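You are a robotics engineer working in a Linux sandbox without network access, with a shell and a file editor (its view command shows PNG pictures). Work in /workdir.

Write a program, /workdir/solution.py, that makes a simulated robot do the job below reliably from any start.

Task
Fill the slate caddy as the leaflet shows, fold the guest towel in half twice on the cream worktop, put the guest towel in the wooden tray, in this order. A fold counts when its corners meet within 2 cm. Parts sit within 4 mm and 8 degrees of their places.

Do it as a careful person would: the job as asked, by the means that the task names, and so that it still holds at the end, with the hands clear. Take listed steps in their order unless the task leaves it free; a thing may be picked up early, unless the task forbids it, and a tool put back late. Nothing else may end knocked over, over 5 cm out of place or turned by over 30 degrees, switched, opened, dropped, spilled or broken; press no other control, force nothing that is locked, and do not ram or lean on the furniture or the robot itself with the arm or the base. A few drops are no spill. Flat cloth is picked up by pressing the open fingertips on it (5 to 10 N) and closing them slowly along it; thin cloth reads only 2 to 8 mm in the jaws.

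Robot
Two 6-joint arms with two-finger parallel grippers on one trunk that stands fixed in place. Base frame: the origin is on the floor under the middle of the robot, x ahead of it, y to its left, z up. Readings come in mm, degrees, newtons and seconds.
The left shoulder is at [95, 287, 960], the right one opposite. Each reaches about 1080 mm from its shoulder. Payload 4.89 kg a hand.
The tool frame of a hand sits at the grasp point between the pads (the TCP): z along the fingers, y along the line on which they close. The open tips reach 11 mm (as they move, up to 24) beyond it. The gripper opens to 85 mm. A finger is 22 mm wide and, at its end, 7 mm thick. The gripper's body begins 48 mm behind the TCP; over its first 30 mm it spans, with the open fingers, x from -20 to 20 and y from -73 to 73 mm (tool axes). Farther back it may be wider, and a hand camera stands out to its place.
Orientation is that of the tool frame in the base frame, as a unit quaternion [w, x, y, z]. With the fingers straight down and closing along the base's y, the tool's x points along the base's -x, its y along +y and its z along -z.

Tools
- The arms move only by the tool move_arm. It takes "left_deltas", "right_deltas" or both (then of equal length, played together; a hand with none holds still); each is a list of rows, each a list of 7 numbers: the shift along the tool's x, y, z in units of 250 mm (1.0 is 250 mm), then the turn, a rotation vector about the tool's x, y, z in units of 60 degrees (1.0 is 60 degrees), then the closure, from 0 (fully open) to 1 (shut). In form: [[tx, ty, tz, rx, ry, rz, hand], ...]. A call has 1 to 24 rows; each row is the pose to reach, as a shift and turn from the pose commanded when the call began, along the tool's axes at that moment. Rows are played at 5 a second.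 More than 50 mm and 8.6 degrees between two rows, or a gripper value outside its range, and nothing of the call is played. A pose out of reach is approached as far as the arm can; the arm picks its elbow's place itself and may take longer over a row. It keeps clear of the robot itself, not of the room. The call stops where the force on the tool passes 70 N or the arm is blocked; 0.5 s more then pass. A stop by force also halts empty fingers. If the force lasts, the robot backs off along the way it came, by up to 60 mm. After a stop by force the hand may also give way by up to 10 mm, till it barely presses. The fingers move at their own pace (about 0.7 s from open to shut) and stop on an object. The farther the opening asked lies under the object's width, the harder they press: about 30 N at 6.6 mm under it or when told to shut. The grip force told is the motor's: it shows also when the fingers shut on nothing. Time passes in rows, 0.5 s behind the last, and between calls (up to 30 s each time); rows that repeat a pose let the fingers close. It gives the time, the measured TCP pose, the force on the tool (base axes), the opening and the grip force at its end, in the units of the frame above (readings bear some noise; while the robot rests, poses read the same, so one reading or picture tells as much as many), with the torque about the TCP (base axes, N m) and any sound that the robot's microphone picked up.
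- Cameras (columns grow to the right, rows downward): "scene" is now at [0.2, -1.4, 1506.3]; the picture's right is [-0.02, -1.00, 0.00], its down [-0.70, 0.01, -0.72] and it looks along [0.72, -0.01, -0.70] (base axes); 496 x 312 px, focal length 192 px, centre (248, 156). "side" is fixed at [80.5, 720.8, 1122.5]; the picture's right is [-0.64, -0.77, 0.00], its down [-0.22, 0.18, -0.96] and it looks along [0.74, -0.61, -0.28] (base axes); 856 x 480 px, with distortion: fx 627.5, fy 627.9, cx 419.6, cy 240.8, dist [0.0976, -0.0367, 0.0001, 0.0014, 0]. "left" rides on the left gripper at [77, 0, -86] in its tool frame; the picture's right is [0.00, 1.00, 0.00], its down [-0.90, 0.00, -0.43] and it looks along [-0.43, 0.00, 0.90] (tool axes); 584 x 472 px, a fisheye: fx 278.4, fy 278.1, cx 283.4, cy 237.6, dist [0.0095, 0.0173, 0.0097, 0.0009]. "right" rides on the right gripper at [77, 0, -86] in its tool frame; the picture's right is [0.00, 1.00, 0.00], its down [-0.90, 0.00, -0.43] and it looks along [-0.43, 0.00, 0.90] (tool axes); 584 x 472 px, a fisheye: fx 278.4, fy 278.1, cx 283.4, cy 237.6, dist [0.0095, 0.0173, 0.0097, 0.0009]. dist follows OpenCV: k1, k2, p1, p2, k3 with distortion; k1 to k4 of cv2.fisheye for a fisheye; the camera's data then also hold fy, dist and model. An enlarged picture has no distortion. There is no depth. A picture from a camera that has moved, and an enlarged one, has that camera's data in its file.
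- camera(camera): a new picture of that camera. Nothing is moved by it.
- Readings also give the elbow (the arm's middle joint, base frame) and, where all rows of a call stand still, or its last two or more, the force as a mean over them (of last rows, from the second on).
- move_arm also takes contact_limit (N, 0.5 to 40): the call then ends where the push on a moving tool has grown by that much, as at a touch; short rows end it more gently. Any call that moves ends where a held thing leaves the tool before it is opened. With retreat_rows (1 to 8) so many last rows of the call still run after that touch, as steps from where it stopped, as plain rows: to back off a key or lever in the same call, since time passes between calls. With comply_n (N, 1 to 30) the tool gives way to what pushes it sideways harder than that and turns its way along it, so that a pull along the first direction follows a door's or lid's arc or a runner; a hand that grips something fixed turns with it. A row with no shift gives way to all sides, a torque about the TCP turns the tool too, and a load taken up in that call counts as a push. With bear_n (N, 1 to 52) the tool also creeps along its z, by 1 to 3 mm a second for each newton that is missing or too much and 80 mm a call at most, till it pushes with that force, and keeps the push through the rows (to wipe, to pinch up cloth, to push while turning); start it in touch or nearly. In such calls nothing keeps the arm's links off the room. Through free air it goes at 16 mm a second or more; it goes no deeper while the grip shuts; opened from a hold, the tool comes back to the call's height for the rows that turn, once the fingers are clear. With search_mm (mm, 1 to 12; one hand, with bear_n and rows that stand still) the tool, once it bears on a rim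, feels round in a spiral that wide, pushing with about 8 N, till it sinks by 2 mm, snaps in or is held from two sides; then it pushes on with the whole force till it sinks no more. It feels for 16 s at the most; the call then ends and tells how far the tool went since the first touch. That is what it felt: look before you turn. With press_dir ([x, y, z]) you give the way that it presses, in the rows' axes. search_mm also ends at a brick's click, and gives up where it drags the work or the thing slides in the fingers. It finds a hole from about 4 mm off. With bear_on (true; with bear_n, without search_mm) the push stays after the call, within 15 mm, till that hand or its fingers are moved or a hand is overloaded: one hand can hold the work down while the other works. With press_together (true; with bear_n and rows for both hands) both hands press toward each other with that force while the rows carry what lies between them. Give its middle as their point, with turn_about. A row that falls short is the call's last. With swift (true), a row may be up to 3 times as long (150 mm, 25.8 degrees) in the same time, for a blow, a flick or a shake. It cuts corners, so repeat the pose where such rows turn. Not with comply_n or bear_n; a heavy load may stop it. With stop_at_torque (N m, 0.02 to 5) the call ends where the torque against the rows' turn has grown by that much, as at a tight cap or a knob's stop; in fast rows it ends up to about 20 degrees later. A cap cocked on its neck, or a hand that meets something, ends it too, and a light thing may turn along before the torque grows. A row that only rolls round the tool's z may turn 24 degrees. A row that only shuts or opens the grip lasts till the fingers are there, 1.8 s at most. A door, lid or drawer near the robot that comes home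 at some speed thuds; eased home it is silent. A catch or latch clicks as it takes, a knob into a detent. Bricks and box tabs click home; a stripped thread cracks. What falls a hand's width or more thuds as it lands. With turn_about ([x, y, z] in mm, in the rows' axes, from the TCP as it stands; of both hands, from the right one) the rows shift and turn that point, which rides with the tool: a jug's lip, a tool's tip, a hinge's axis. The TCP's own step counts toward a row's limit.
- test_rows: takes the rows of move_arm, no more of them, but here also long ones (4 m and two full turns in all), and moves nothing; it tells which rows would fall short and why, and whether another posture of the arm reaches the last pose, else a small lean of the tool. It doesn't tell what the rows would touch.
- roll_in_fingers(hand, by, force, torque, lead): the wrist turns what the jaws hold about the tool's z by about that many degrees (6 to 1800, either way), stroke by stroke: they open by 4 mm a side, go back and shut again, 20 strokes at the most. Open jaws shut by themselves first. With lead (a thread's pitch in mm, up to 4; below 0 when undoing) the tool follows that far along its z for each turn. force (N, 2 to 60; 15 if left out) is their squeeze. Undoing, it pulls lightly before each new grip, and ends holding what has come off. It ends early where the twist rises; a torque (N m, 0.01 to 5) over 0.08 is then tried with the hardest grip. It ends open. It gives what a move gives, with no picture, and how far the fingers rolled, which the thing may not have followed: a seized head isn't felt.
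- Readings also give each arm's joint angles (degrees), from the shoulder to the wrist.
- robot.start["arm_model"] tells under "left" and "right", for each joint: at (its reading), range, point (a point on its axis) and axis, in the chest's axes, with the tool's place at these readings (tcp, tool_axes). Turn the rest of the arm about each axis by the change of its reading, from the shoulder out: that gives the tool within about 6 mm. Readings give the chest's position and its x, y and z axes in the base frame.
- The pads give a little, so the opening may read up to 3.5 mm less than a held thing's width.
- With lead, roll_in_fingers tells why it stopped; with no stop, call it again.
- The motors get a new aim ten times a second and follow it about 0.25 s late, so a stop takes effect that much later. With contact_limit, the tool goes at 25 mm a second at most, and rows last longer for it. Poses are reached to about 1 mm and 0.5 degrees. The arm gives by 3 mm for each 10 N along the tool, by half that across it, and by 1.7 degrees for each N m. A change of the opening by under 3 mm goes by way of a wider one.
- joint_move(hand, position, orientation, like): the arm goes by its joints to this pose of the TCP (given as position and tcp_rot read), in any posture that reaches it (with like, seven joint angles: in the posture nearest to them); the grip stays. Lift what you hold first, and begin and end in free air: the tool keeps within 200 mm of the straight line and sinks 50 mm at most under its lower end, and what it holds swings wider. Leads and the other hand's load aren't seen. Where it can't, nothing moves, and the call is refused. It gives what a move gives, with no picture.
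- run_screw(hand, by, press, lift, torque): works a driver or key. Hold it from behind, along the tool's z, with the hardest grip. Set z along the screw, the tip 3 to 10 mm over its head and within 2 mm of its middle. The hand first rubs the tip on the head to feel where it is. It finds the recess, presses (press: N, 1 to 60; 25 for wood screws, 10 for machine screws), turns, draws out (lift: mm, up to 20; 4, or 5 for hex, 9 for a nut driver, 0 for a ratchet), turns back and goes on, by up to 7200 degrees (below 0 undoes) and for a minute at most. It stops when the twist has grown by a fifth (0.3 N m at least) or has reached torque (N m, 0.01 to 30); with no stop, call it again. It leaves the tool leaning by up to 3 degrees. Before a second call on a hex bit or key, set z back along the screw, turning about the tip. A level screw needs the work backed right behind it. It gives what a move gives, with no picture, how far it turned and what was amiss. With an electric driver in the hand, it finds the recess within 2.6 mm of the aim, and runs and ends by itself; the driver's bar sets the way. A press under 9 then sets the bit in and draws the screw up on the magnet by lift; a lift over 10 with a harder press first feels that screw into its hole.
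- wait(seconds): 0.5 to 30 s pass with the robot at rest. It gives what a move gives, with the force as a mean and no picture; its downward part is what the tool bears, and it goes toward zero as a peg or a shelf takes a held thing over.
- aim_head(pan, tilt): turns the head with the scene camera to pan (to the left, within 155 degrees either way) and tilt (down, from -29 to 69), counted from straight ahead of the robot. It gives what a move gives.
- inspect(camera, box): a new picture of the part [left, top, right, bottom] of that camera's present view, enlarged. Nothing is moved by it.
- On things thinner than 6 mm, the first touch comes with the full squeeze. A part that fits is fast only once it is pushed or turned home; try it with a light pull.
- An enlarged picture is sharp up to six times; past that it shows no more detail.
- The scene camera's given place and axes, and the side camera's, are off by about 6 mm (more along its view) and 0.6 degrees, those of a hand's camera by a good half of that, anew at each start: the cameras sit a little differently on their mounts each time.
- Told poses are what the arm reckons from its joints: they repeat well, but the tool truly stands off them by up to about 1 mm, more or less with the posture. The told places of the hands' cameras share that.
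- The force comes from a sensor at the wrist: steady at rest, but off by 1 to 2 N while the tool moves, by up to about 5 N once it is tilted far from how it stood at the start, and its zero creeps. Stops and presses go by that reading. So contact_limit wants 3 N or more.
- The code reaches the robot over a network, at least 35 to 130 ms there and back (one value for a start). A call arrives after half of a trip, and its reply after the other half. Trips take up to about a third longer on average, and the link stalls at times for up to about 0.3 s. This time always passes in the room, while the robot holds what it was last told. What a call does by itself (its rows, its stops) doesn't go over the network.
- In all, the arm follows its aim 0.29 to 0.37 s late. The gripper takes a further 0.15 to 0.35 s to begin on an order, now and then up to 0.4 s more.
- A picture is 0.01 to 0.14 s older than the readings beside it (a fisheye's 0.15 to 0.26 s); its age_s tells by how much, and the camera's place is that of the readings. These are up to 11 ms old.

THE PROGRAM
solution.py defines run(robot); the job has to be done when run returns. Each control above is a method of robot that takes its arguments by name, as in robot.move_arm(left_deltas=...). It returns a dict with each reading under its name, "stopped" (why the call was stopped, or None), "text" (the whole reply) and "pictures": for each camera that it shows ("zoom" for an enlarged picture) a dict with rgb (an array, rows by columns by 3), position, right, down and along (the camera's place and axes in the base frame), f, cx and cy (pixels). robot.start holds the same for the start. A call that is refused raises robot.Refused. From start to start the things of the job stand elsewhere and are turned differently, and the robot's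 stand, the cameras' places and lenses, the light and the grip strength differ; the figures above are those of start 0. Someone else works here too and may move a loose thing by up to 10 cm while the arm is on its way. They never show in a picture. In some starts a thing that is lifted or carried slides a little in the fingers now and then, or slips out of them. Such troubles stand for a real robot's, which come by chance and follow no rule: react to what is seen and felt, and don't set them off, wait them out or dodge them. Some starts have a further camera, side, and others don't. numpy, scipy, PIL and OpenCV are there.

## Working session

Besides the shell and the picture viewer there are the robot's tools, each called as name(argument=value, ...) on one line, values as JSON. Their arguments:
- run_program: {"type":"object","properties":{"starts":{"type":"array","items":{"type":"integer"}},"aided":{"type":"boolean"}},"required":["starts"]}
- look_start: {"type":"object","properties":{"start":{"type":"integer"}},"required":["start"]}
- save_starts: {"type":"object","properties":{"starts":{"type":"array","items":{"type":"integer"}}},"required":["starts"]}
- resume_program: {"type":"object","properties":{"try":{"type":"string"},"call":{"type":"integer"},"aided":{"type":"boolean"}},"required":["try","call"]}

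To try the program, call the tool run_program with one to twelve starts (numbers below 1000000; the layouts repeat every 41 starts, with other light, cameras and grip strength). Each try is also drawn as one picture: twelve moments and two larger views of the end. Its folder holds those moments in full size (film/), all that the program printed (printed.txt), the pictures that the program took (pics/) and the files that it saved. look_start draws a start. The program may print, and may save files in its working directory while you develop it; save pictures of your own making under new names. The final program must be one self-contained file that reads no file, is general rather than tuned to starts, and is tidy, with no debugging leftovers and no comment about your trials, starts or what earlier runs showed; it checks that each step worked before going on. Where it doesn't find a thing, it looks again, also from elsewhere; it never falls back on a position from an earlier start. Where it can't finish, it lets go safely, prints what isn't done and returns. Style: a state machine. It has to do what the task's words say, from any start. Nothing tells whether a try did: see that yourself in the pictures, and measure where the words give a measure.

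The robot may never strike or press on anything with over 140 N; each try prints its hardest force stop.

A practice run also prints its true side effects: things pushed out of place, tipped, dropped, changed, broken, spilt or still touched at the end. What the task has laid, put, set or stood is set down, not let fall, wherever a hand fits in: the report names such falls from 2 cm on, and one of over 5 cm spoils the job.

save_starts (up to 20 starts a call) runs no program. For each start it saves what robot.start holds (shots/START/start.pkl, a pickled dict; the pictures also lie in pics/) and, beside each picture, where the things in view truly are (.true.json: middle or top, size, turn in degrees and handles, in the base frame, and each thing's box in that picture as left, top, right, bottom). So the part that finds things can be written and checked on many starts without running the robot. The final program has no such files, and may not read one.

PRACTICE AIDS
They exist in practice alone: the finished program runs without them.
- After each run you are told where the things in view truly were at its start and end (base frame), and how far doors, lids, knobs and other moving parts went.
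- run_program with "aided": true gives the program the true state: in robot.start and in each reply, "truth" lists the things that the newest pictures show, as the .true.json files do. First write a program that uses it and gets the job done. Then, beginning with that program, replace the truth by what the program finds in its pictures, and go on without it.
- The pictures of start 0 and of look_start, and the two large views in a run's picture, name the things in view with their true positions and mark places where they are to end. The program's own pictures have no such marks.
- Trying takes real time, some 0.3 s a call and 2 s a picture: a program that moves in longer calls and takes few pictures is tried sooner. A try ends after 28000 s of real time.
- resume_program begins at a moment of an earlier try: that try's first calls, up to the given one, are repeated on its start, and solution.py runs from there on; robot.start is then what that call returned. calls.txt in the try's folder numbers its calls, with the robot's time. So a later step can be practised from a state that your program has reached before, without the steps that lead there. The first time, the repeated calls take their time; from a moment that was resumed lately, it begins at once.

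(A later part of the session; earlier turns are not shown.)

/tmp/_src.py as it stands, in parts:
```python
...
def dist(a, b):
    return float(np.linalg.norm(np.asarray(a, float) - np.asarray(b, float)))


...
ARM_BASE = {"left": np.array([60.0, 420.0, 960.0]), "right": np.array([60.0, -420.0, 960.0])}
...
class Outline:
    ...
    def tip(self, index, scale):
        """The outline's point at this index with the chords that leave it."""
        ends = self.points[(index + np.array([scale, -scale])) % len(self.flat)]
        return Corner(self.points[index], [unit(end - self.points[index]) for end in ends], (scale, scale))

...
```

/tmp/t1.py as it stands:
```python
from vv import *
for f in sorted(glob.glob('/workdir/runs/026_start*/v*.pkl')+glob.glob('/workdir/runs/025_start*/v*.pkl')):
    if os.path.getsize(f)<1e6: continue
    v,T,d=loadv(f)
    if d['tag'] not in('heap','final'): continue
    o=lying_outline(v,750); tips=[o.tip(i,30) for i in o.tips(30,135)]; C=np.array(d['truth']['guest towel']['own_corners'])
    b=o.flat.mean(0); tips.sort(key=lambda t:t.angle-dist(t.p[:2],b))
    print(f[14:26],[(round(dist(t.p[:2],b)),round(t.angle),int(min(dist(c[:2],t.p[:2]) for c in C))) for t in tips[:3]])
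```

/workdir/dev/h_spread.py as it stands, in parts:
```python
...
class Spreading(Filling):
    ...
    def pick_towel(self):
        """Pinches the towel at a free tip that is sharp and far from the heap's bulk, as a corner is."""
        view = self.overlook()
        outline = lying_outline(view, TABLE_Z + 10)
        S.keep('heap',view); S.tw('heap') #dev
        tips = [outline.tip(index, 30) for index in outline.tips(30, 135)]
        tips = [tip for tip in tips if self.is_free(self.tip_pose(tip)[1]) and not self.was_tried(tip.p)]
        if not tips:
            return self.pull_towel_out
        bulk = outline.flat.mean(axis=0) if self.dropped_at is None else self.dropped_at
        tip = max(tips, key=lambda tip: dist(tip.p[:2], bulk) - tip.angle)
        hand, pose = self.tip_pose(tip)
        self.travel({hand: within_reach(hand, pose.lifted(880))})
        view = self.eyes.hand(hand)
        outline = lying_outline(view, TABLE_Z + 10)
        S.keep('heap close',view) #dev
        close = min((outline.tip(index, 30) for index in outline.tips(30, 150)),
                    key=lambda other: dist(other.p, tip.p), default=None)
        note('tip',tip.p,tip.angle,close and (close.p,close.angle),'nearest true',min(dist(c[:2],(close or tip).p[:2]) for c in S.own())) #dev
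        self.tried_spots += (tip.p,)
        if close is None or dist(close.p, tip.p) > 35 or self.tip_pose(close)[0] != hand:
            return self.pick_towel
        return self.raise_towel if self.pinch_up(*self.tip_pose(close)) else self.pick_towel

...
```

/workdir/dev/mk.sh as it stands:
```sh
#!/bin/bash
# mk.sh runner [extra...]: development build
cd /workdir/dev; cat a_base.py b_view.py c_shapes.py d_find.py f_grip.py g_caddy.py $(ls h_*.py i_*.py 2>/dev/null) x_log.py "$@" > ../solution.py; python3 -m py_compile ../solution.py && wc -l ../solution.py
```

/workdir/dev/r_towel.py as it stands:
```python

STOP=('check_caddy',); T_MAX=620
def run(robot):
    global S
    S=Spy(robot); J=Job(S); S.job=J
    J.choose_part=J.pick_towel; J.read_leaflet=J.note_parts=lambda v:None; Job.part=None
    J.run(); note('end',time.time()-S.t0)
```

```bash
cd /workdir && python3 - <<'E'
p='dev/h_spread.py'; s=open(p).read()
s=s.replace("""        tip = max(tips, key=lambda tip: dist(tip.p[:2], bulk) - tip.angle)
""","""        tip = max(tips, key=lambda tip: dist(tip.p[:2], bulk) - tip.angle - dist(tip.p, ARM_BASE["right"]) / 4)
""")
s=s.replace("sharp and far from the heap's bulk, as a corner is.","sharp, far from the heap's bulk and in easy reach.")
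open(p,'w').write(s)
E
sed -i 's/t.angle-dist(t.p\[:2\],b))/t.angle-dist(t.p[:2],b)+dist(t.p,ARM_BASE["right"])\/4)/' /tmp/t1.py; dev/py /tmp/t1.py | cut -c1-32 | tr '\n' ' '; dev/mk.sh r_towel.py
```

```text
025_start1/v [(128, 58, 5), (139 025_start10/ [(132, 74, 6), (131 025_start11/ [(122, 46, 5), (140 025_start12/ [(135, 63, 4), (136 025_start13/ [(143, 64, 4), (144 025_start16/ [(129, 77, 4), (127 025_start3/v [(121, 45, 5), (146 025_start4/v [(139, 47, 18), (14 025_start5/v [(140, 79, 5), (134 025_start6/v [(138, 78, 5), (134 025_start9/v [(126, 79, 3), (105 026_start0/v [(121, 42, 7), (146 026_start1/v [(131, 62, 3), (138 026_start11/ [(123, 45, 6), (139 026_start12/ [(134, 66, 3), (138 026_start12/ [(177, 133, 83), (1 026_start12/ [(159, 105, 15), (1 026_start16/ [(129, 81, 3), (109 026_start17/ [(125, 82, 2), (123 026_start22/ [(135, 71, 3), (140 026_start23/ [(136, 68, 4), (142 026_start3/v [(120, 50, 4), (147 026_start4/v [(140, 50, 19), (14 026_start5/v [(140, 79, 5), (135 026_start9/v [(126, 79, 4), (108 026_start9/v [(174, 93, 116), (1 2382 ../solution.py
```

run_program(starts=[0,1,3,4,5,9,11,12,16,17,22,40], aided=true)

```text
start 0: the program ran to its end; ended at 653 s after 337 calls; force stops 0; side effects: hk towel is still touched; picture: runs/031_start0/film.png
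truly, at the start (base frame, mm): slate caddy middle [807.0, 306.0, 753.0], turned -85.0 degrees; mini shampoo middle [830.0, 526.0, 780.0], turned 172.0 degrees; mini conditioner middle [709.0, 460.0, 780.0], turned 136.0 degrees; mini lotion middle [757.0, 576.0, 780.0], turned -74.0 degrees; mini shower gel middle [936.0, 408.0, 780.0], turned 3.0 degrees; guest soap middle [857.0, 432.0, 770.0], turned -27.0 degrees; dental kit middle [928.0, 143.0, 782.0], turned -108.0 degrees; guest towel middle [853.0, -72.0, 762.0], its own corners [[858.0, 17.0, 743.0], [818.0, -114.0, 743.0], [831.0, -202.0, 752.0], [909.0, -4.0, 744.0]], 25% lying open; cream worktop top [1005.0, 0.0, 740.0], turned -90.0 degrees; towel tray top [820.0, -335.0, 746.0], turned -90.0 degrees
truly, at the end (base frame, mm): slate caddy middle [807.0, 306.0, 753.0], turned -85.0 degrees; mini shampoo middle [830.0, 526.0, 780.0], turned 172.0 degrees; mini conditioner middle [709.0, 460.0, 780.0], turned 136.0 degrees; mini lotion middle [757.0, 576.0, 780.0], turned -74.0 degrees; mini shower gel middle [936.0, 408.0, 780.0], turned 3.0 degrees; guest soap middle [857.0, 432.0, 770.0], turned -27.0 degrees; dental kit middle [928.0, 143.0, 782.0], turned -108.0 degrees; guest towel middle [700.0, -163.0, 1010.0], its own corners [[744.0, -80.0, 891.0], [720.0, -148.0, 1243.0], [691.0, -195.0, 1004.0], [650.0, -213.0, 777.0]], 15% lying open; cream worktop top [1005.0, 0.0, 740.0], turned -90.0 degrees; towel tray top [820.0, -335.0, 746.0], turned -90.0 degrees
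hand_over: an arm fell short of its pose

start 1: the program ran to its end; ended at 694 s after 438 calls; force stops 0; side effects: hk towel is still touched; picture: runs/031_start1/film.png
truly, at the start (base frame, mm): slate caddy middle [806.0, 118.0, 753.0], turned -121.0 degrees; mini shampoo middle [987.0, 254.0, 780.0], turned -167.0 degrees; mini conditioner middle [769.0, 449.0, 780.0], turned -142.0 degrees; mini lotion middle [816.0, 281.0, 780.0], turned -163.0 degrees; mini shower gel middle [779.0, 388.0, 780.0], turned 164.0 degrees; guest soap middle [922.0, 249.0, 770.0], turned -172.0 degrees; dental kit middle [704.0, 403.0, 782.0], turned 63.0 degrees; guest towel middle [768.0, -175.0, 762.0], its own corners [[797.0, -95.0, 743.0], [720.0, -204.0, 743.0], [708.0, -289.0, 745.0], [840.0, -131.0, 744.0]], 26% lying open; cream worktop top [955.0, -100.0, 740.0], turned -90.0 degrees; towel tray top [770.0, -435.0, 746.0], turned -90.0 degrees
truly, at the end (base frame, mm): slate caddy middle [806.0, 118.0, 753.0], turned -121.0 degrees; mini shampoo middle [987.0, 254.0, 780.0], turned -167.0 degrees; mini conditioner middle [769.0, 449.0, 780.0], turned -142.0 degrees; mini lotion middle [816.0, 281.0, 780.0], turned -163.0 degrees; mini shower gel middle [779.0, 388.0, 780.0], turned 164.0 degrees; guest soap middle [922.0, 249.0, 770.0], turned -172.0 degrees; dental kit middle [704.0, 403.0, 782.0], turned 63.0 degrees; guest towel middle [684.0, -155.0, 1063.0], its own corners [[653.0, -95.0, 886.0], [699.0, -209.0, 988.0], [617.0, -127.0, 1167.0], [662.0, -158.0, 947.0]], 12% lying open; cream worktop top [955.0, -100.0, 740.0], turned -90.0 degrees; towel tray top [763.0, -430.0, 746.0], turned -86.0 degrees
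pick_towel: stopped in row 2 (right hand): the held thing left the tool; the commanded pose is now the measured one

start 3: the program ran to its end; ended at 641 s after 439 calls; force stops 0; side effects: hk towel is still touched; picture: runs/031_start3/film.png
truly, at the start (base frame, mm): slate caddy middle [844.0, 64.0, 753.0], turned -94.0 degrees; mini shampoo middle [722.0, 154.0, 780.0], turned 134.0 degrees; mini conditioner middle [760.0, 229.0, 780.0], turned 160.0 degrees; mini lotion middle [665.0, 252.0, 780.0], turned 143.0 degrees; mini shower gel middle [649.0, 387.0, 780.0], turned -124.0 degrees; guest soap middle [948.0, 362.0, 770.0], turned -130.0 degrees; dental kit middle [742.0, 360.0, 782.0], turned -39.0 degrees; guest towel middle [829.0, -149.0, 762.0], its own corners [[830.0, -58.0, 743.0], [794.0, -192.0, 743.0], [808.0, -278.0, 748.0], [888.0, -78.0, 744.0]], 26% lying open; cream worktop top [955.0, -100.0, 740.0], turned -90.0 degrees; towel tray top [770.0, -435.0, 746.0], turned -90.0 degrees; wooden tray middle [770.0, -435.0, 751.0], turned -90.0 degrees
truly, at the end (base frame, mm): slate caddy middle [844.0, 64.0, 753.0], turned -94.0 degrees; mini shampoo middle [722.0, 154.0, 780.0], turned 134.0 degrees; mini conditioner middle [760.0, 229.0, 780.0], turned 160.0 degrees; mini lotion middle [665.0, 252.0, 780.0], turned 143.0 degrees; mini shower gel middle [649.0, 387.0, 780.0], turned -124.0 degrees; guest soap middle [948.0, 362.0, 770.0], turned -130.0 degrees; dental kit middle [742.0, 360.0, 782.0], turned -39.0 degrees; guest towel middle [664.0, -60.0, 980.0], its own corners [[579.0, -55.0, 1003.0], [632.0, -67.0, 743.0], [703.0, -18.0, 838.0], [672.0, -71.0, 1246.0]], 13% lying open; cream worktop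 top [955.0, -100.0, 740.0], turned -90.0 degrees; towel tray top [770.0, -435.0, 746.0], turned -90.0 degrees

start 4: the program ran to its end; ended at 658 s after 360 calls; force stops 0; side effects: hk towel is still touched; picture: runs/031_start4/film.png
truly, at the start (base frame, mm): slate caddy middle [760.0, 241.0, 753.0], turned -99.0 degrees; mini shampoo middle [743.0, 537.0, 780.0], turned 57.0 degrees; mini conditioner middle [727.0, 596.0, 780.0], turned -145.0 degrees; mini lotion middle [920.0, 449.0, 780.0], turned -66.0 degrees; mini shower gel middle [785.0, 404.0, 780.0], turned -120.0 degrees; guest soap middle [699.0, 376.0, 770.0], turned -136.0 degrees; dental kit middle [857.0, 388.0, 782.0], turned -133.0 degrees; guest towel middle [797.0, 33.0, 761.0], its own corners [[800.0, 125.0, 743.0], [758.0, -7.0, 743.0], [785.0, -109.0, 763.0], [862.0, 99.0, 744.0]], 27% lying open; cream worktop top [955.0, 0.0, 740.0], turned -90.0 degrees; towel tray top [770.0, -335.0, 746.0], turned -90.0 degrees; wooden tray middle [770.0, -335.0, 751.0], turned -90.0 degrees
truly, at the end (base frame, mm): slate caddy middle [760.0, 241.0, 753.0], turned -99.0 degrees; mini shampoo middle [743.0, 537.0, 780.0], turned 57.0 degrees; mini conditioner middle [727.0, 596.0, 780.0], turned -145.0 degrees; mini lotion middle [920.0, 449.0, 780.0], turned -66.0 degrees; mini shower gel middle [785.0, 404.0, 780.0], turned -120.0 degrees; guest soap middle [699.0, 376.0, 770.0], turned -136.0 degrees; dental kit middle [857.0, 388.0, 782.0], turned -133.0 degrees; guest towel middle [653.0, -148.0, 984.0], its own corners [[680.0, -100.0, 846.0], [675.0, -151.0, 1241.0], [634.0, -199.0, 991.0], [660.0, -193.0, 748.0]], 12% lying open; cream worktop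 top [955.0, 0.0, 740.0], turned -90.0 degrees; towel tray top [770.0, -335.0, 746.0], turned -90.0 degrees; wooden tray middle [770.0, -335.0, 751.0], turned -90.0 degrees
hand_over: an arm fell short of its pose
drop_towel: an arm fell short of its pose

start 5: the program ran to its end; ended at 633 s after 394 calls; force stops 0; side effects: hk towel is still touched; picture: runs/031_start5/film.png
truly, at the start (base frame, mm): slate caddy middle [815.0, 215.0, 753.0], turned 87.0 degrees; mini shampoo middle [722.0, 499.0, 780.0], turned -5.0 degrees; mini conditioner middle [652.0, 340.0, 780.0], turned 126.0 degrees; mini lotion middle [906.0, 527.0, 780.0], turned 138.0 degrees; mini shower gel middle [798.0, 444.0, 780.0], turned 70.0 degrees; guest soap middle [810.0, 387.0, 770.0], turned 37.0 degrees; dental kit middle [714.0, 315.0, 782.0], turned 58.0 degrees; guest towel middle [790.0, -9.0, 762.0], its own corners [[831.0, 74.0, 743.0], [738.0, -29.0, 743.0], [711.0, -116.0, 752.0], [871.0, 23.0, 744.0]], 26% lying open; cream worktop top [955.0, 50.0, 740.0], turned -90.0 degrees; towel tray top [770.0, -285.0, 746.0], turned -90.0 degrees; wooden tray middle [770.0, -285.0, 751.0], turned -90.0 degrees; leaflet middle [1078.0, 267.0, 873.0], turned -92.0 degrees
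truly, at the end (base frame, mm): slate caddy middle [815.0, 215.0, 753.0], turned 87.0 degrees; mini shampoo middle [722.0, 499.0, 780.0], turned -5.0 degrees; mini conditioner middle [652.0, 340.0, 780.0], turned 126.0 degrees; mini lotion middle [906.0, 527.0, 780.0], turned 138.0 degrees; mini shower gel middle [798.0, 444.0, 780.0], turned 70.0 degrees; guest soap middle [810.0, 387.0, 770.0], turned 37.0 degrees; dental kit middle [714.0, 315.0, 782.0], turned 58.0 degrees; guest towel middle [788.0, -65.0, 757.0], its own corners [[661.0, 51.0, 760.0], [832.0, -148.0, 743.0], [634.0, -136.0, 792.0], [814.0, -33.0, 743.0]], 37% lying open; cream worktop top [955.0, 50.0, 740.0], turned -90.0 degrees; towel tray top [769.0, -285.0, 746.0], turned -90.0 degrees; wooden tray middle [769.0, -285.0, 751.0], turned -90.0 degrees

start 9: the program ran to its end; ended at 623 s after 369 calls; force stops 0; side effects: hk towel is still touched; picture: runs/031_start9/film.png
truly, at the start (base frame, mm): slate caddy middle [778.0, 229.0, 753.0], turned 88.0 degrees; mini shampoo middle [940.0, 436.0, 780.0], turned 70.0 degrees; mini conditioner middle [693.0, 522.0, 780.0], turned -79.0 degrees; mini lotion middle [776.0, 335.0, 780.0], turned -47.0 degrees; mini shower gel middle [834.0, 493.0, 780.0], turned 15.0 degrees; guest soap middle [670.0, 443.0, 770.0], turned -32.0 degrees; dental kit middle [681.0, 317.0, 782.0], turned 142.0 degrees; guest towel middle [789.0, -63.0, 761.0], its own corners [[842.0, 8.0, 743.0], [734.0, -73.0, 743.0], [695.0, -152.0, 749.0], [874.0, -42.0, 744.0]], 26% lying open; cream worktop top [955.0, 0.0, 740.0], turned -90.0 degrees; towel tray top [770.0, -335.0, 746.0], turned -90.0 degrees; wooden tray middle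 [770.0, -335.0, 751.0], turned -90.0 degrees
truly, at the end (base frame, mm): slate caddy middle [778.0, 229.0, 753.0], turned 88.0 degrees; mini shampoo middle [940.0, 436.0, 780.0], turned 70.0 degrees; mini conditioner middle [693.0, 522.0, 780.0], turned -79.0 degrees; mini lotion middle [776.0, 335.0, 780.0], turned -47.0 degrees; mini shower gel middle [834.0, 493.0, 780.0], turned 15.0 degrees; guest soap middle [670.0, 443.0, 770.0], turned -32.0 degrees; dental kit middle [681.0, 317.0, 782.0], turned 142.0 degrees; guest towel middle [786.0, -86.0, 757.0], its own corners [[717.0, -173.0, 743.0], [776.0, -39.0, 743.0], [648.0, 43.0, 743.0], [862.0, -133.0, 743.0]], 34% lying open; cream worktop top [955.0, 0.0, 740.0], turned -90.0 degrees; towel tray top [770.0, -335.0, 746.0], turned -90.0 degrees; leaflet middle [1070.0, 18.0, 873.0], turned -84.0 degrees; wooden tray middle [770.0, -335.0, 751.0], turned -90.0 degrees

start 11: the program ran to its end; ended at 634 s after 362 calls; force stops 0; side effects: none; picture: runs/031_start11/film.png
truly, at the start (base frame, mm): slate caddy middle [874.0, 134.0, 753.0], turned 73.0 degrees; mini shampoo middle [969.0, 391.0, 780.0], turned -163.0 degrees; mini conditioner middle [714.0, 283.0, 780.0], turned -98.0 degrees; mini lotion middle [826.0, 435.0, 780.0], turned -119.0 degrees; mini shower gel middle [832.0, 258.0, 780.0], turned -31.0 degrees; guest soap middle [914.0, 276.0, 770.0], turned -2.0 degrees; dental kit middle [818.0, 347.0, 782.0], turned -152.0 degrees; guest towel middle [805.0, -170.0, 762.0], its own corners [[823.0, -87.0, 743.0], [763.0, -207.0, 743.0], [763.0, -294.0, 750.0], [872.0, -113.0, 744.0]], 26% lying open; cream worktop top [1005.0, -100.0, 740.0],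 turned -90.0 degrees; towel tray top [820.0, -435.0, 746.0], turned -90.0 degrees
truly, at the end (base frame, mm): slate caddy middle [874.0, 134.0, 753.0], turned 73.0 degrees; mini shampoo middle [969.0, 391.0, 780.0], turned -163.0 degrees; mini conditioner middle [714.0, 283.0, 780.0], turned -98.0 degrees; mini lotion middle [826.0, 435.0, 780.0], turned -119.0 degrees; mini shower gel middle [832.0, 258.0, 780.0], turned -31.0 degrees; guest soap middle [914.0, 276.0, 770.0], turned -2.0 degrees; dental kit middle [818.0, 347.0, 782.0], turned -152.0 degrees; guest towel middle [704.0, -71.0, 758.0], its own corners [[601.0, -77.0, 726.0], [603.0, -71.0, 746.0], [627.0, -50.0, 732.0], [608.0, -53.0, 726.0]], 21% lying open; cream worktop top [1005.0, -100.0, 740.0], turned -90.0 degrees; towel tray top [820.0, -435.0, 746.0], turned -90.0 degrees; wooden tray middle [820.0, -435.0, 751.0], turned -90.0 degrees; leaflet middle [1156.0, -82.0, 873.0], turned -97.0 degrees

start 12: the program ran to its end; ended at 677 s after 389 calls; force stops 0; side effects: hk towel is still touched; picture: runs/031_start12/film.png
truly, at the start (base frame, mm): slate caddy middle [858.0, 205.0, 753.0], turned -99.0 degrees; mini shampoo middle [760.0, 488.0, 780.0], turned 178.0 degrees; mini conditioner middle [944.0, 458.0, 780.0], turned -61.0 degrees; mini lotion middle [870.0, 465.0, 780.0], turned -77.0 degrees; mini shower gel middle [734.0, 406.0, 780.0], turned 39.0 degrees; guest soap middle [753.0, 327.0, 770.0], turned -96.0 degrees; dental kit middle [863.0, 354.0, 782.0], turned -97.0 degrees; guest towel middle [788.0, -55.0, 762.0], its own corners [[807.0, 28.0, 743.0], [744.0, -89.0, 743.0], [740.0, -176.0, 748.0], [855.0, -1.0, 744.0]],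 26% lying open; cream worktop top [1005.0, 0.0, 740.0], turned -90.0 degrees; towel tray top [820.0, -335.0, 746.0], turned -90.0 degrees; wooden tray middle [820.0, -335.0, 751.0], turned -90.0 degrees
truly, at the end (base frame, mm): slate caddy middle [858.0, 205.0, 753.0], turned -99.0 degrees; mini shampoo middle [760.0, 488.0, 780.0], turned 178.0 degrees; mini conditioner middle [944.0, 458.0, 780.0], turned -61.0 degrees; mini lotion middle [870.0, 465.0, 780.0], turned -77.0 degrees; mini shower gel middle [734.0, 406.0, 780.0], turned 39.0 degrees; guest soap middle [753.0, 327.0, 770.0], turned -96.0 degrees; dental kit middle [863.0, 354.0, 782.0], turned -97.0 degrees; guest towel middle [714.0, -183.0, 1066.0], its own corners [[735.0, -114.0, 982.0], [729.0, -139.0, 1211.0], [713.0, -226.0, 984.0], [697.0, -226.0, 852.0]], 14% lying open; cream worktop top [1005.0, 0.0, 740.0], turned -90.0 degrees; towel tray top [820.0, -335.0, 746.0], turned -90.0 degrees; wooden tray middle [820.0, -335.0, 751.0], turned -90.0 degrees
seek_flap: stopped in row 16 (right hand): the held thing left the tool; the commanded pose is now the measured one

start 16: the program ran to its end; ended at 669 s after 434 calls; force stops 0; side effects: hk towel is still touched; picture: runs/031_start16/film.png
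truly, at the start (base frame, mm): slate caddy middle [816.0, 335.0, 753.0], turned 81.0 degrees; mini shampoo middle [894.0, 641.0, 780.0], turned 41.0 degrees; mini conditioner middle [876.0, 531.0, 780.0], turned 113.0 degrees; mini lotion middle [700.0, 623.0, 780.0], turned -11.0 degrees; mini shower gel middle [620.0, 466.0, 780.0], turned -97.0 degrees; guest soap middle [764.0, 466.0, 770.0], turned 0.0 degrees; dental kit middle [820.0, 461.0, 782.0], turned -173.0 degrees; guest towel middle [773.0, 53.0, 762.0], its own corners [[802.0, 131.0, 743.0], [725.0, 24.0, 743.0], [711.0, -58.0, 746.0], [847.0, 100.0, 744.0]], 26% lying open; cream worktop top [955.0, 100.0, 740.0], turned -90.0 degrees; towel tray top [770.0, -235.0, 746.0], turned -90.0 degrees
truly, at the end (base frame, mm): slate caddy middle [816.0, 335.0, 753.0], turned 81.0 degrees; mini shampoo middle [894.0, 641.0, 780.0], turned 41.0 degrees; mini conditioner middle [876.0, 531.0, 780.0], turned 113.0 degrees; mini lotion middle [700.0, 623.0, 780.0], turned -11.0 degrees; mini shower gel middle [620.0, 466.0, 780.0], turned -97.0 degrees; guest soap middle [764.0, 466.0, 770.0], turned 0.0 degrees; dental kit middle [820.0, 461.0, 782.0], turned -173.0 degrees; guest towel middle [659.0, -80.0, 1051.0], its own corners [[644.0, -45.0, 851.0], [623.0, -42.0, 1108.0], [626.0, -48.0, 1093.0], [717.0, -82.0, 845.0]], 11% lying open; cream worktop top [955.0, 100.0, 740.0], turned -90.0 degrees; towel tray top [770.0, -235.0, 746.0], turned -90.0 degrees

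start 17: the program ran to its end; ended at 645 s after 361 calls; force stops 0; side effects: hk towel is still touched; picture: runs/031_start17/film.png
truly, at the start (base frame, mm): slate caddy middle [776.0, 280.0, 753.0], turned -81.0 degrees; mini shampoo middle [743.0, 446.0, 780.0], turned 53.0 degrees; mini conditioner middle [756.0, 384.0, 780.0], turned 79.0 degrees; mini lotion middle [859.0, 509.0, 780.0], turned -7.0 degrees; mini shower gel middle [602.0, 499.0, 780.0], turned 117.0 degrees; guest soap middle [652.0, 644.0, 770.0], turned -176.0 degrees; dental kit middle [696.0, 395.0, 782.0], turned 173.0 degrees; guest towel middle [755.0, 42.0, 761.0], its own corners [[822.0, 104.0, 743.0], [702.0, 38.0, 743.0], [653.0, -35.0, 749.0], [854.0, 44.0, 743.0]], 26% lying open; cream worktop top [955.0, 100.0, 740.0], turned -90.0 degrees; towel tray top [770.0, -235.0, 746.0], turned -90.0 degrees; wooden tray middle [770.0, -235.0, 751.0], turned -90.0 degrees
truly, at the end (base frame, mm): slate caddy middle [776.0, 280.0, 753.0], turned -81.0 degrees; mini shampoo middle [743.0, 446.0, 780.0], turned 53.0 degrees; mini conditioner middle [756.0, 384.0, 780.0], turned 79.0 degrees; mini lotion middle [859.0, 509.0, 780.0], turned -7.0 degrees; mini shower gel middle [602.0, 499.0, 780.0], turned 117.0 degrees; guest soap middle [652.0, 644.0, 770.0], turned -176.0 degrees; dental kit middle [696.0, 395.0, 782.0], turned 173.0 degrees; guest towel middle [722.0, -27.0, 759.0], its own corners [[843.0, 69.0, 795.0], [583.0, -83.0, 712.0], [763.0, -51.0, 743.0], [665.0, 135.0, 764.0]], 37% lying open; cream worktop top [955.0, 100.0, 740.0], turned -90.0 degrees; towel tray top [770.0, -235.0, 746.0], turned -90.0 degrees; leaflet middle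 [1105.0, 120.0, 873.0], turned -78.0 degrees; wooden tray middle [770.0, -235.0, 751.0], turned -90.0 degrees
raise_towel: stopped in row 15 (right hand): the held thing left the tool; the commanded pose is now the measured one

start 22: the program ran to its end; ended at 238 s after 163 calls; force stops 0; side effects: none; picture: runs/031_start22/film.png
truly, at the start (base frame, mm): slate caddy middle [849.0, 155.0, 753.0], turned 57.0 degrees; mini shampoo middle [787.0, 319.0, 780.0], turned 6.0 degrees; mini conditioner middle [783.0, 399.0, 780.0], turned -155.0 degrees; mini lotion middle [641.0, 297.0, 780.0], turned -75.0 degrees; mini shower gel middle [838.0, 455.0, 780.0], turned -163.0 degrees; guest soap middle [899.0, 460.0, 770.0], turned 171.0 degrees; dental kit middle [952.0, 342.0, 782.0], turned -152.0 degrees; guest towel middle [758.0, -118.0, 761.0], its own corners [[801.0, -34.0, 743.0], [706.0, -136.0, 743.0], [679.0, -221.0, 749.0], [843.0, -84.0, 744.0]], 26% lying open; cream worktop top [955.0, -100.0, 740.0], turned -90.0 degrees; towel tray top [770.0, -435.0, 746.0], turned -90.0 degrees
truly, at the end (base frame, mm): slate caddy middle [849.0, 155.0, 753.0], turned 57.0 degrees; mini shampoo middle [787.0, 319.0, 780.0], turned 6.0 degrees; mini conditioner middle [783.0, 399.0, 780.0], turned -155.0 degrees; mini lotion middle [641.0, 297.0, 780.0], turned -75.0 degrees; mini shower gel middle [838.0, 455.0, 780.0], turned -163.0 degrees; guest soap middle [899.0, 460.0, 770.0], turned 171.0 degrees; dental kit middle [952.0, 342.0, 782.0], turned -152.0 degrees; guest towel middle [668.0, -161.0, 746.0], its own corners [[575.0, -23.0, 735.0], [564.0, -24.0, 735.0], [563.0, -297.0, 738.0], [580.0, -302.0, 738.0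]], 50% lying open; cream worktop top [955.0, -100.0, 740.0], turned -90.0 degrees; towel tray top [770.0, -435.0, 746.0], turned -90.0 degrees; wooden tray middle [770.0, -435.0, 751.0], turned -90.0 degrees
fold_across: an arm fell short of its pose
put_towel_down: an arm fell short of its pose
put_towel_down: an arm fell short of its pose
put_towel_down: an arm fell short of its pose
put_towel_down: an arm fell short of its pose
put_towel_down: an arm fell short of its pose
put_towel_down: an arm fell short of its pose
put_towel_down: an arm fell short of its pose
put_towel_down: an arm fell short of its pose
put_towel_down: an arm fell short of its pose
put_towel_down: an arm fell short of its pose
put_towel_down: an arm fell short of its pose
put_towel_down: an arm fell short of its pose
The hands could not be cleared: an arm fell short of its pose
Not done: the dental kit is not in the caddy; the soap is not in the caddy; the shower gel is not in the caddy; the lotion is not in the caddy; the conditioner is not in the caddy; the shampoo is not in the caddy; the towel is not folded twice; the towel is not in the tray.

start 40: the program ran to its end; ended at 667 s after 389 calls; force stops 0; side effects: hk towel is still touched; picture: runs/031_start40/film.png
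truly, at the start (base frame, mm): slate caddy middle [819.0, 309.0, 753.0], turned 54.0 degrees; mini shampoo middle [779.0, 537.0, 780.0], turned 14.0 degrees; mini conditioner middle [856.0, 578.0, 780.0], turned 51.0 degrees; mini lotion middle [971.0, 455.0, 780.0], turned -20.0 degrees; mini shower gel middle [674.0, 473.0, 780.0], turned -71.0 degrees; guest soap middle [742.0, 471.0, 770.0], turned 60.0 degrees; dental kit middle [694.0, 553.0, 782.0], turned 53.0 degrees; guest towel middle [806.0, -37.0, 762.0], its own corners [[844.0, 43.0, 743.0], [759.0, -63.0, 743.0], [739.0, -147.0, 743.0], [881.0, 12.0, 743.0]], 26% lying open; cream worktop top [955.0, 50.0, 740.0], turned -90.0 degrees; towel tray top [770.0, -285.0, 746.0], turned -90.0 degrees; wooden tray middle [770.0, -285.0, 751.0], turned -90.0 degrees
truly, at the end (base frame, mm): slate caddy middle [819.0, 309.0, 753.0], turned 54.0 degrees; mini shampoo middle [779.0, 537.0, 780.0], turned 14.0 degrees; mini conditioner middle [856.0, 578.0, 780.0], turned 51.0 degrees; mini lotion middle [971.0, 455.0, 780.0], turned -20.0 degrees; mini shower gel middle [674.0, 473.0, 780.0], turned -71.0 degrees; guest soap middle [742.0, 471.0, 770.0], turned 60.0 degrees; dental kit middle [694.0, 553.0, 782.0], turned 53.0 degrees; guest towel middle [670.0, -162.0, 1009.0], its own corners [[728.0, -156.0, 771.0], [641.0, -76.0, 1016.0], [663.0, -110.0, 1245.0], [636.0, -104.0, 875.0]], 11% lying open; cream worktop top [955.0, 50.0, 740.0], turned -90.0 degrees; towel tray top [770.0, -285.0, 746.0], turned -90.0 degrees; wooden tray middle [770.0, -285.0, 751.0], turned -90.0 degrees
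```

```bash
cd /workdir; cat > dev/states.sh <<'E'
#!/bin/bash
for d in /workdir/runs/$1_*; do echo "$(basename $d | cut -c5-): $(grep -E 'STATE|stretched|EXC' $d/log.txt | sed -E 's/^\[([0-9]+) ([0-9]+)s\] STATE (.*)/\3/; s/.*stretched ([0-9]+).*/\1/; s/.*EXC.*/EXC/' | sed -E 's/_towel|_flap//; s/calibrate_.*|survey//; s/hand_over/HO/; s/fold_lengthwise/F1/; s/fold_across/F2/; s/check_fold/chk/; s/stretch/st/; s/raise//' | tr '\n' ' ' | tr -s ' ')"; done
E
chmod +x dev/states.sh; dev/states.sh 031; tail -qn1 runs/031_*/log.txt | tr '\n' ' '
```

```text
start0:  pick seek take HO seek drop pick seek take HO EXC recover put_down drop pick seek drop pick seek drop pick seek drop 
start1:  pick seek take HO seek drop pick seek drop pick EXC recover put_down examine pick seek drop pick seek drop pick seek drop 
start11:  pick seek take HO seek take st 261 lay F1 chk slide chk F2 chk stow carry lay_in_tray check_tray fold_anew pull_out drop pick seek take HO seek take st 260 lay F1 chk slide chk F2 chk stow carry lay_in_tray check_tray fold_anew pull_out drop pick 
start12:  pick seek take HO seek take st 258 lay F1 chk slide chk F2 chk stow carry lay_in_tray check_tray fold_anew pull_out drop pick seek EXC recover put_down examine pick pull_out drop pick seek take 
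start16:  pick seek take HO seek drop pick seek drop pick seek take HO seek drop pick seek drop 
start17:  pick seek take HO seek drop pick seek take HO seek take st 234 HO seek drop pick EXC recover put_down examine pick seek drop pick 
start22:  pick seek take HO seek take st 259 lay F1 chk slide chk F2 EXC recover put_down EXC recover put_down EXC recover put_down EXC recover put_down EXC recover put_down EXC recover put_down EXC recover put_down EXC recover put_down EXC recover put_down EXC recover put_down EXC recover put_down EXC recover put_down EXC recover 
start3:  pick seek take HO seek drop pick seek drop pick pick seek take HO seek drop 
start4:  pick seek take HO seek take st 262 lay F1 chk slide chk F2 chk stow carry lay_in_tray check_tray fold_anew pull_out drop pick seek take HO seek take st 185 HO EXC recover put_down drop EXC recover put_down drop pick seek take seek drop 
start40:  pick seek take HO seek take st 257 lay F1 chk slide chk F2 chk stow carry lay_in_tray check_tray fold_anew pull_out drop pick seek take seek take seek take drop pick seek take 
start5:  pick seek take HO seek take st 256 lay F1 chk slide chk F2 chk stow carry lay_in_tray check_tray fold_anew pull_out drop pick seek take HO seek drop pick 
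start9:  pick seek take HO seek take st 258 lay F1 chk slide chk F2 chk stow carry lay_in_tray check_tray fold_anew pull_out drop pick seek take HO seek take st 194 HO seek drop pick pick 
[337 653s] end 1196.8 [438 694s] end 1332.6 [362 634s] end 1227.1 [389 677s] end 1287.4 [434 669s] end 1363.5 [361 644s] end 1245.7 [163 238s] end 448.5 [439 641s] end 1268.2 [360 658s] end 1239.2 [389 667s] end 1250.4 [394 633s] end 1200.4 [369 623s] end 1184.2 
```

```bash
cd /workdir; ls; ls dev runs | head -100; wc -l dev/*.py
```

```text
__pycache__
dev
out
pics
runs
shots
solution.py
start0
dev:
a_base.py
b_view.py
c_shapes.py
d_find.py
e1.py
e10.py
e11.py
e12.py
e13.py
e14.py
e2.py
e3.py
e4.py
e5.py
e6.py
e7.py
e8.py
e9.py
f_grip.py
g_caddy.py
h_cloth.py
h_spread.py
hang.py
i_fold.py
i_job.py
last.sh
ld.py
lib.py
mk.sh
mm.sh
mont.py
odd.sh
py
r_all.py
r_caddy.py
r_towel.py
s1.py
states.sh
summ.py
t_find.py
t_kin.py
tags.py
tcal.py
v_scan.py
vv.py
x0.py
x_dev.py
x_fold.py
x_log.py

runs:
004_start0
005_start4
006_start4
006_start6
007_start10
007_start4
007_start9
008_start13
008_start3
008_start9
009_start13
009_start3
009_start9
010_start3
011_start12
011_start16
011_start23
011_start3
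011_start31
011_start9
012_start16
013_start16
014_start16
015_start16
016_start16
017_start16
018_start16
019_start16
020_start16
021_start16
022_start16
023_start0
023_start1
023_start11
023_start17
023_start22
023_start25
023_start31
023_start33
023_start34
023_start40
023_start5
023_start8
024_start0
024_start1
024_start5
024_start8
025_start1
   284 dev/a_base.py
   144 dev/b_view.py
   367 dev/c_shapes.py
   215 dev/d_find.py
    27 dev/e1.py
    16 dev/e10.py
    16 dev/e11.py
    34 dev/e12.py
     9 dev/e13.py
    21 dev/e14.py
    28 dev/e2.py
    58 dev/e3.py
    31 dev/e4.py
    47 dev/e5.py
    18 dev/e6.py
    71 dev/e7.py
    23 dev/e8.py
    24 dev/e9.py
    82 dev/f_grip.py
   456 dev/g_caddy.py
   146 dev/h_cloth.py
   292 dev/h_spread.py
    16 dev/hang.py
   245 dev/i_fold.py
    54 dev/i_job.py
     8 dev/ld.py
    11 dev/lib.py
    17 dev/mont.py
     6 dev/r_all.py
    11 dev/r_caddy.py
     7 dev/r_towel.py
    33 dev/s1.py
    12 dev/summ.py
    19 dev/t_find.py
    25 dev/t_kin.py
    13 dev/tags.py
    23 dev/tcal.py
    19 dev/v_scan.py
    29 dev/vv.py
    77 dev/x0.py
    44 dev/x_dev.py
    23 dev/x_fold.py
    90 dev/x_log.py
  3191 total
0:(820,-335) g504 p383; 1:(770,-435) g363 p589; 2:(820,-335) g435 p556; 3:(770,-435) g365 p494; 4:(770,-335) g430 p616; 5:(770,-285) g368 p505; 6:(820,-335) g477 p423; 7:(770,-285) g457 p379; 8:(770,-335) g388 p403; 9:(770,-335) g434 p557; 10:(770,-335) g384 p601; 11:(820,-435) g406 p598; 12:(820,-335) g394 p567; 13:(770,-235) g453 p335; 14:(770,-435) g393 p547; 15:(770,-435) g377 p597; 16:(770,-235) g424 p601; 17:(770,-235) g369 p524; 18:(770,-435) g421 p574; 19:(770,-385) g367 p589; 20:(770,-435) g494 p449; 21:(820,-335) g421 p590; 22:(770,-435) g396 p637; 23:(770,-235) g453 p613; 24:(770,-435) g383 p549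; 25:(770,-435) g471 p348; 26:(770,-435) g392 p526; 27:(770,-435) g515 p403; 28:(770,-335) g374 p564; 29:(770,-435) g410 p520; 30:(770,-435) g446 p643; 31:(770,-435) g469 p311; 32:(770,-435) g482 p443; 33:(820,-385) g498 p360; 34:(770,-235) g499 p378; 35:(770,-335) g485 p375; 36:(770,-285) g398 p530; 37:(770,-435) g510 p386; 38:(770,-435) g388 p583; 39:(770,-435) g375 p512; 40:(770,-285) g395 p645
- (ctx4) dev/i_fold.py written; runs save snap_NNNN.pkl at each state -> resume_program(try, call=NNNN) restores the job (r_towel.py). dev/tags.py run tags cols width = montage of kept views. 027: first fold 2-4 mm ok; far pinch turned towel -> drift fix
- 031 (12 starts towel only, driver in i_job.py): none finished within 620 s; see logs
```

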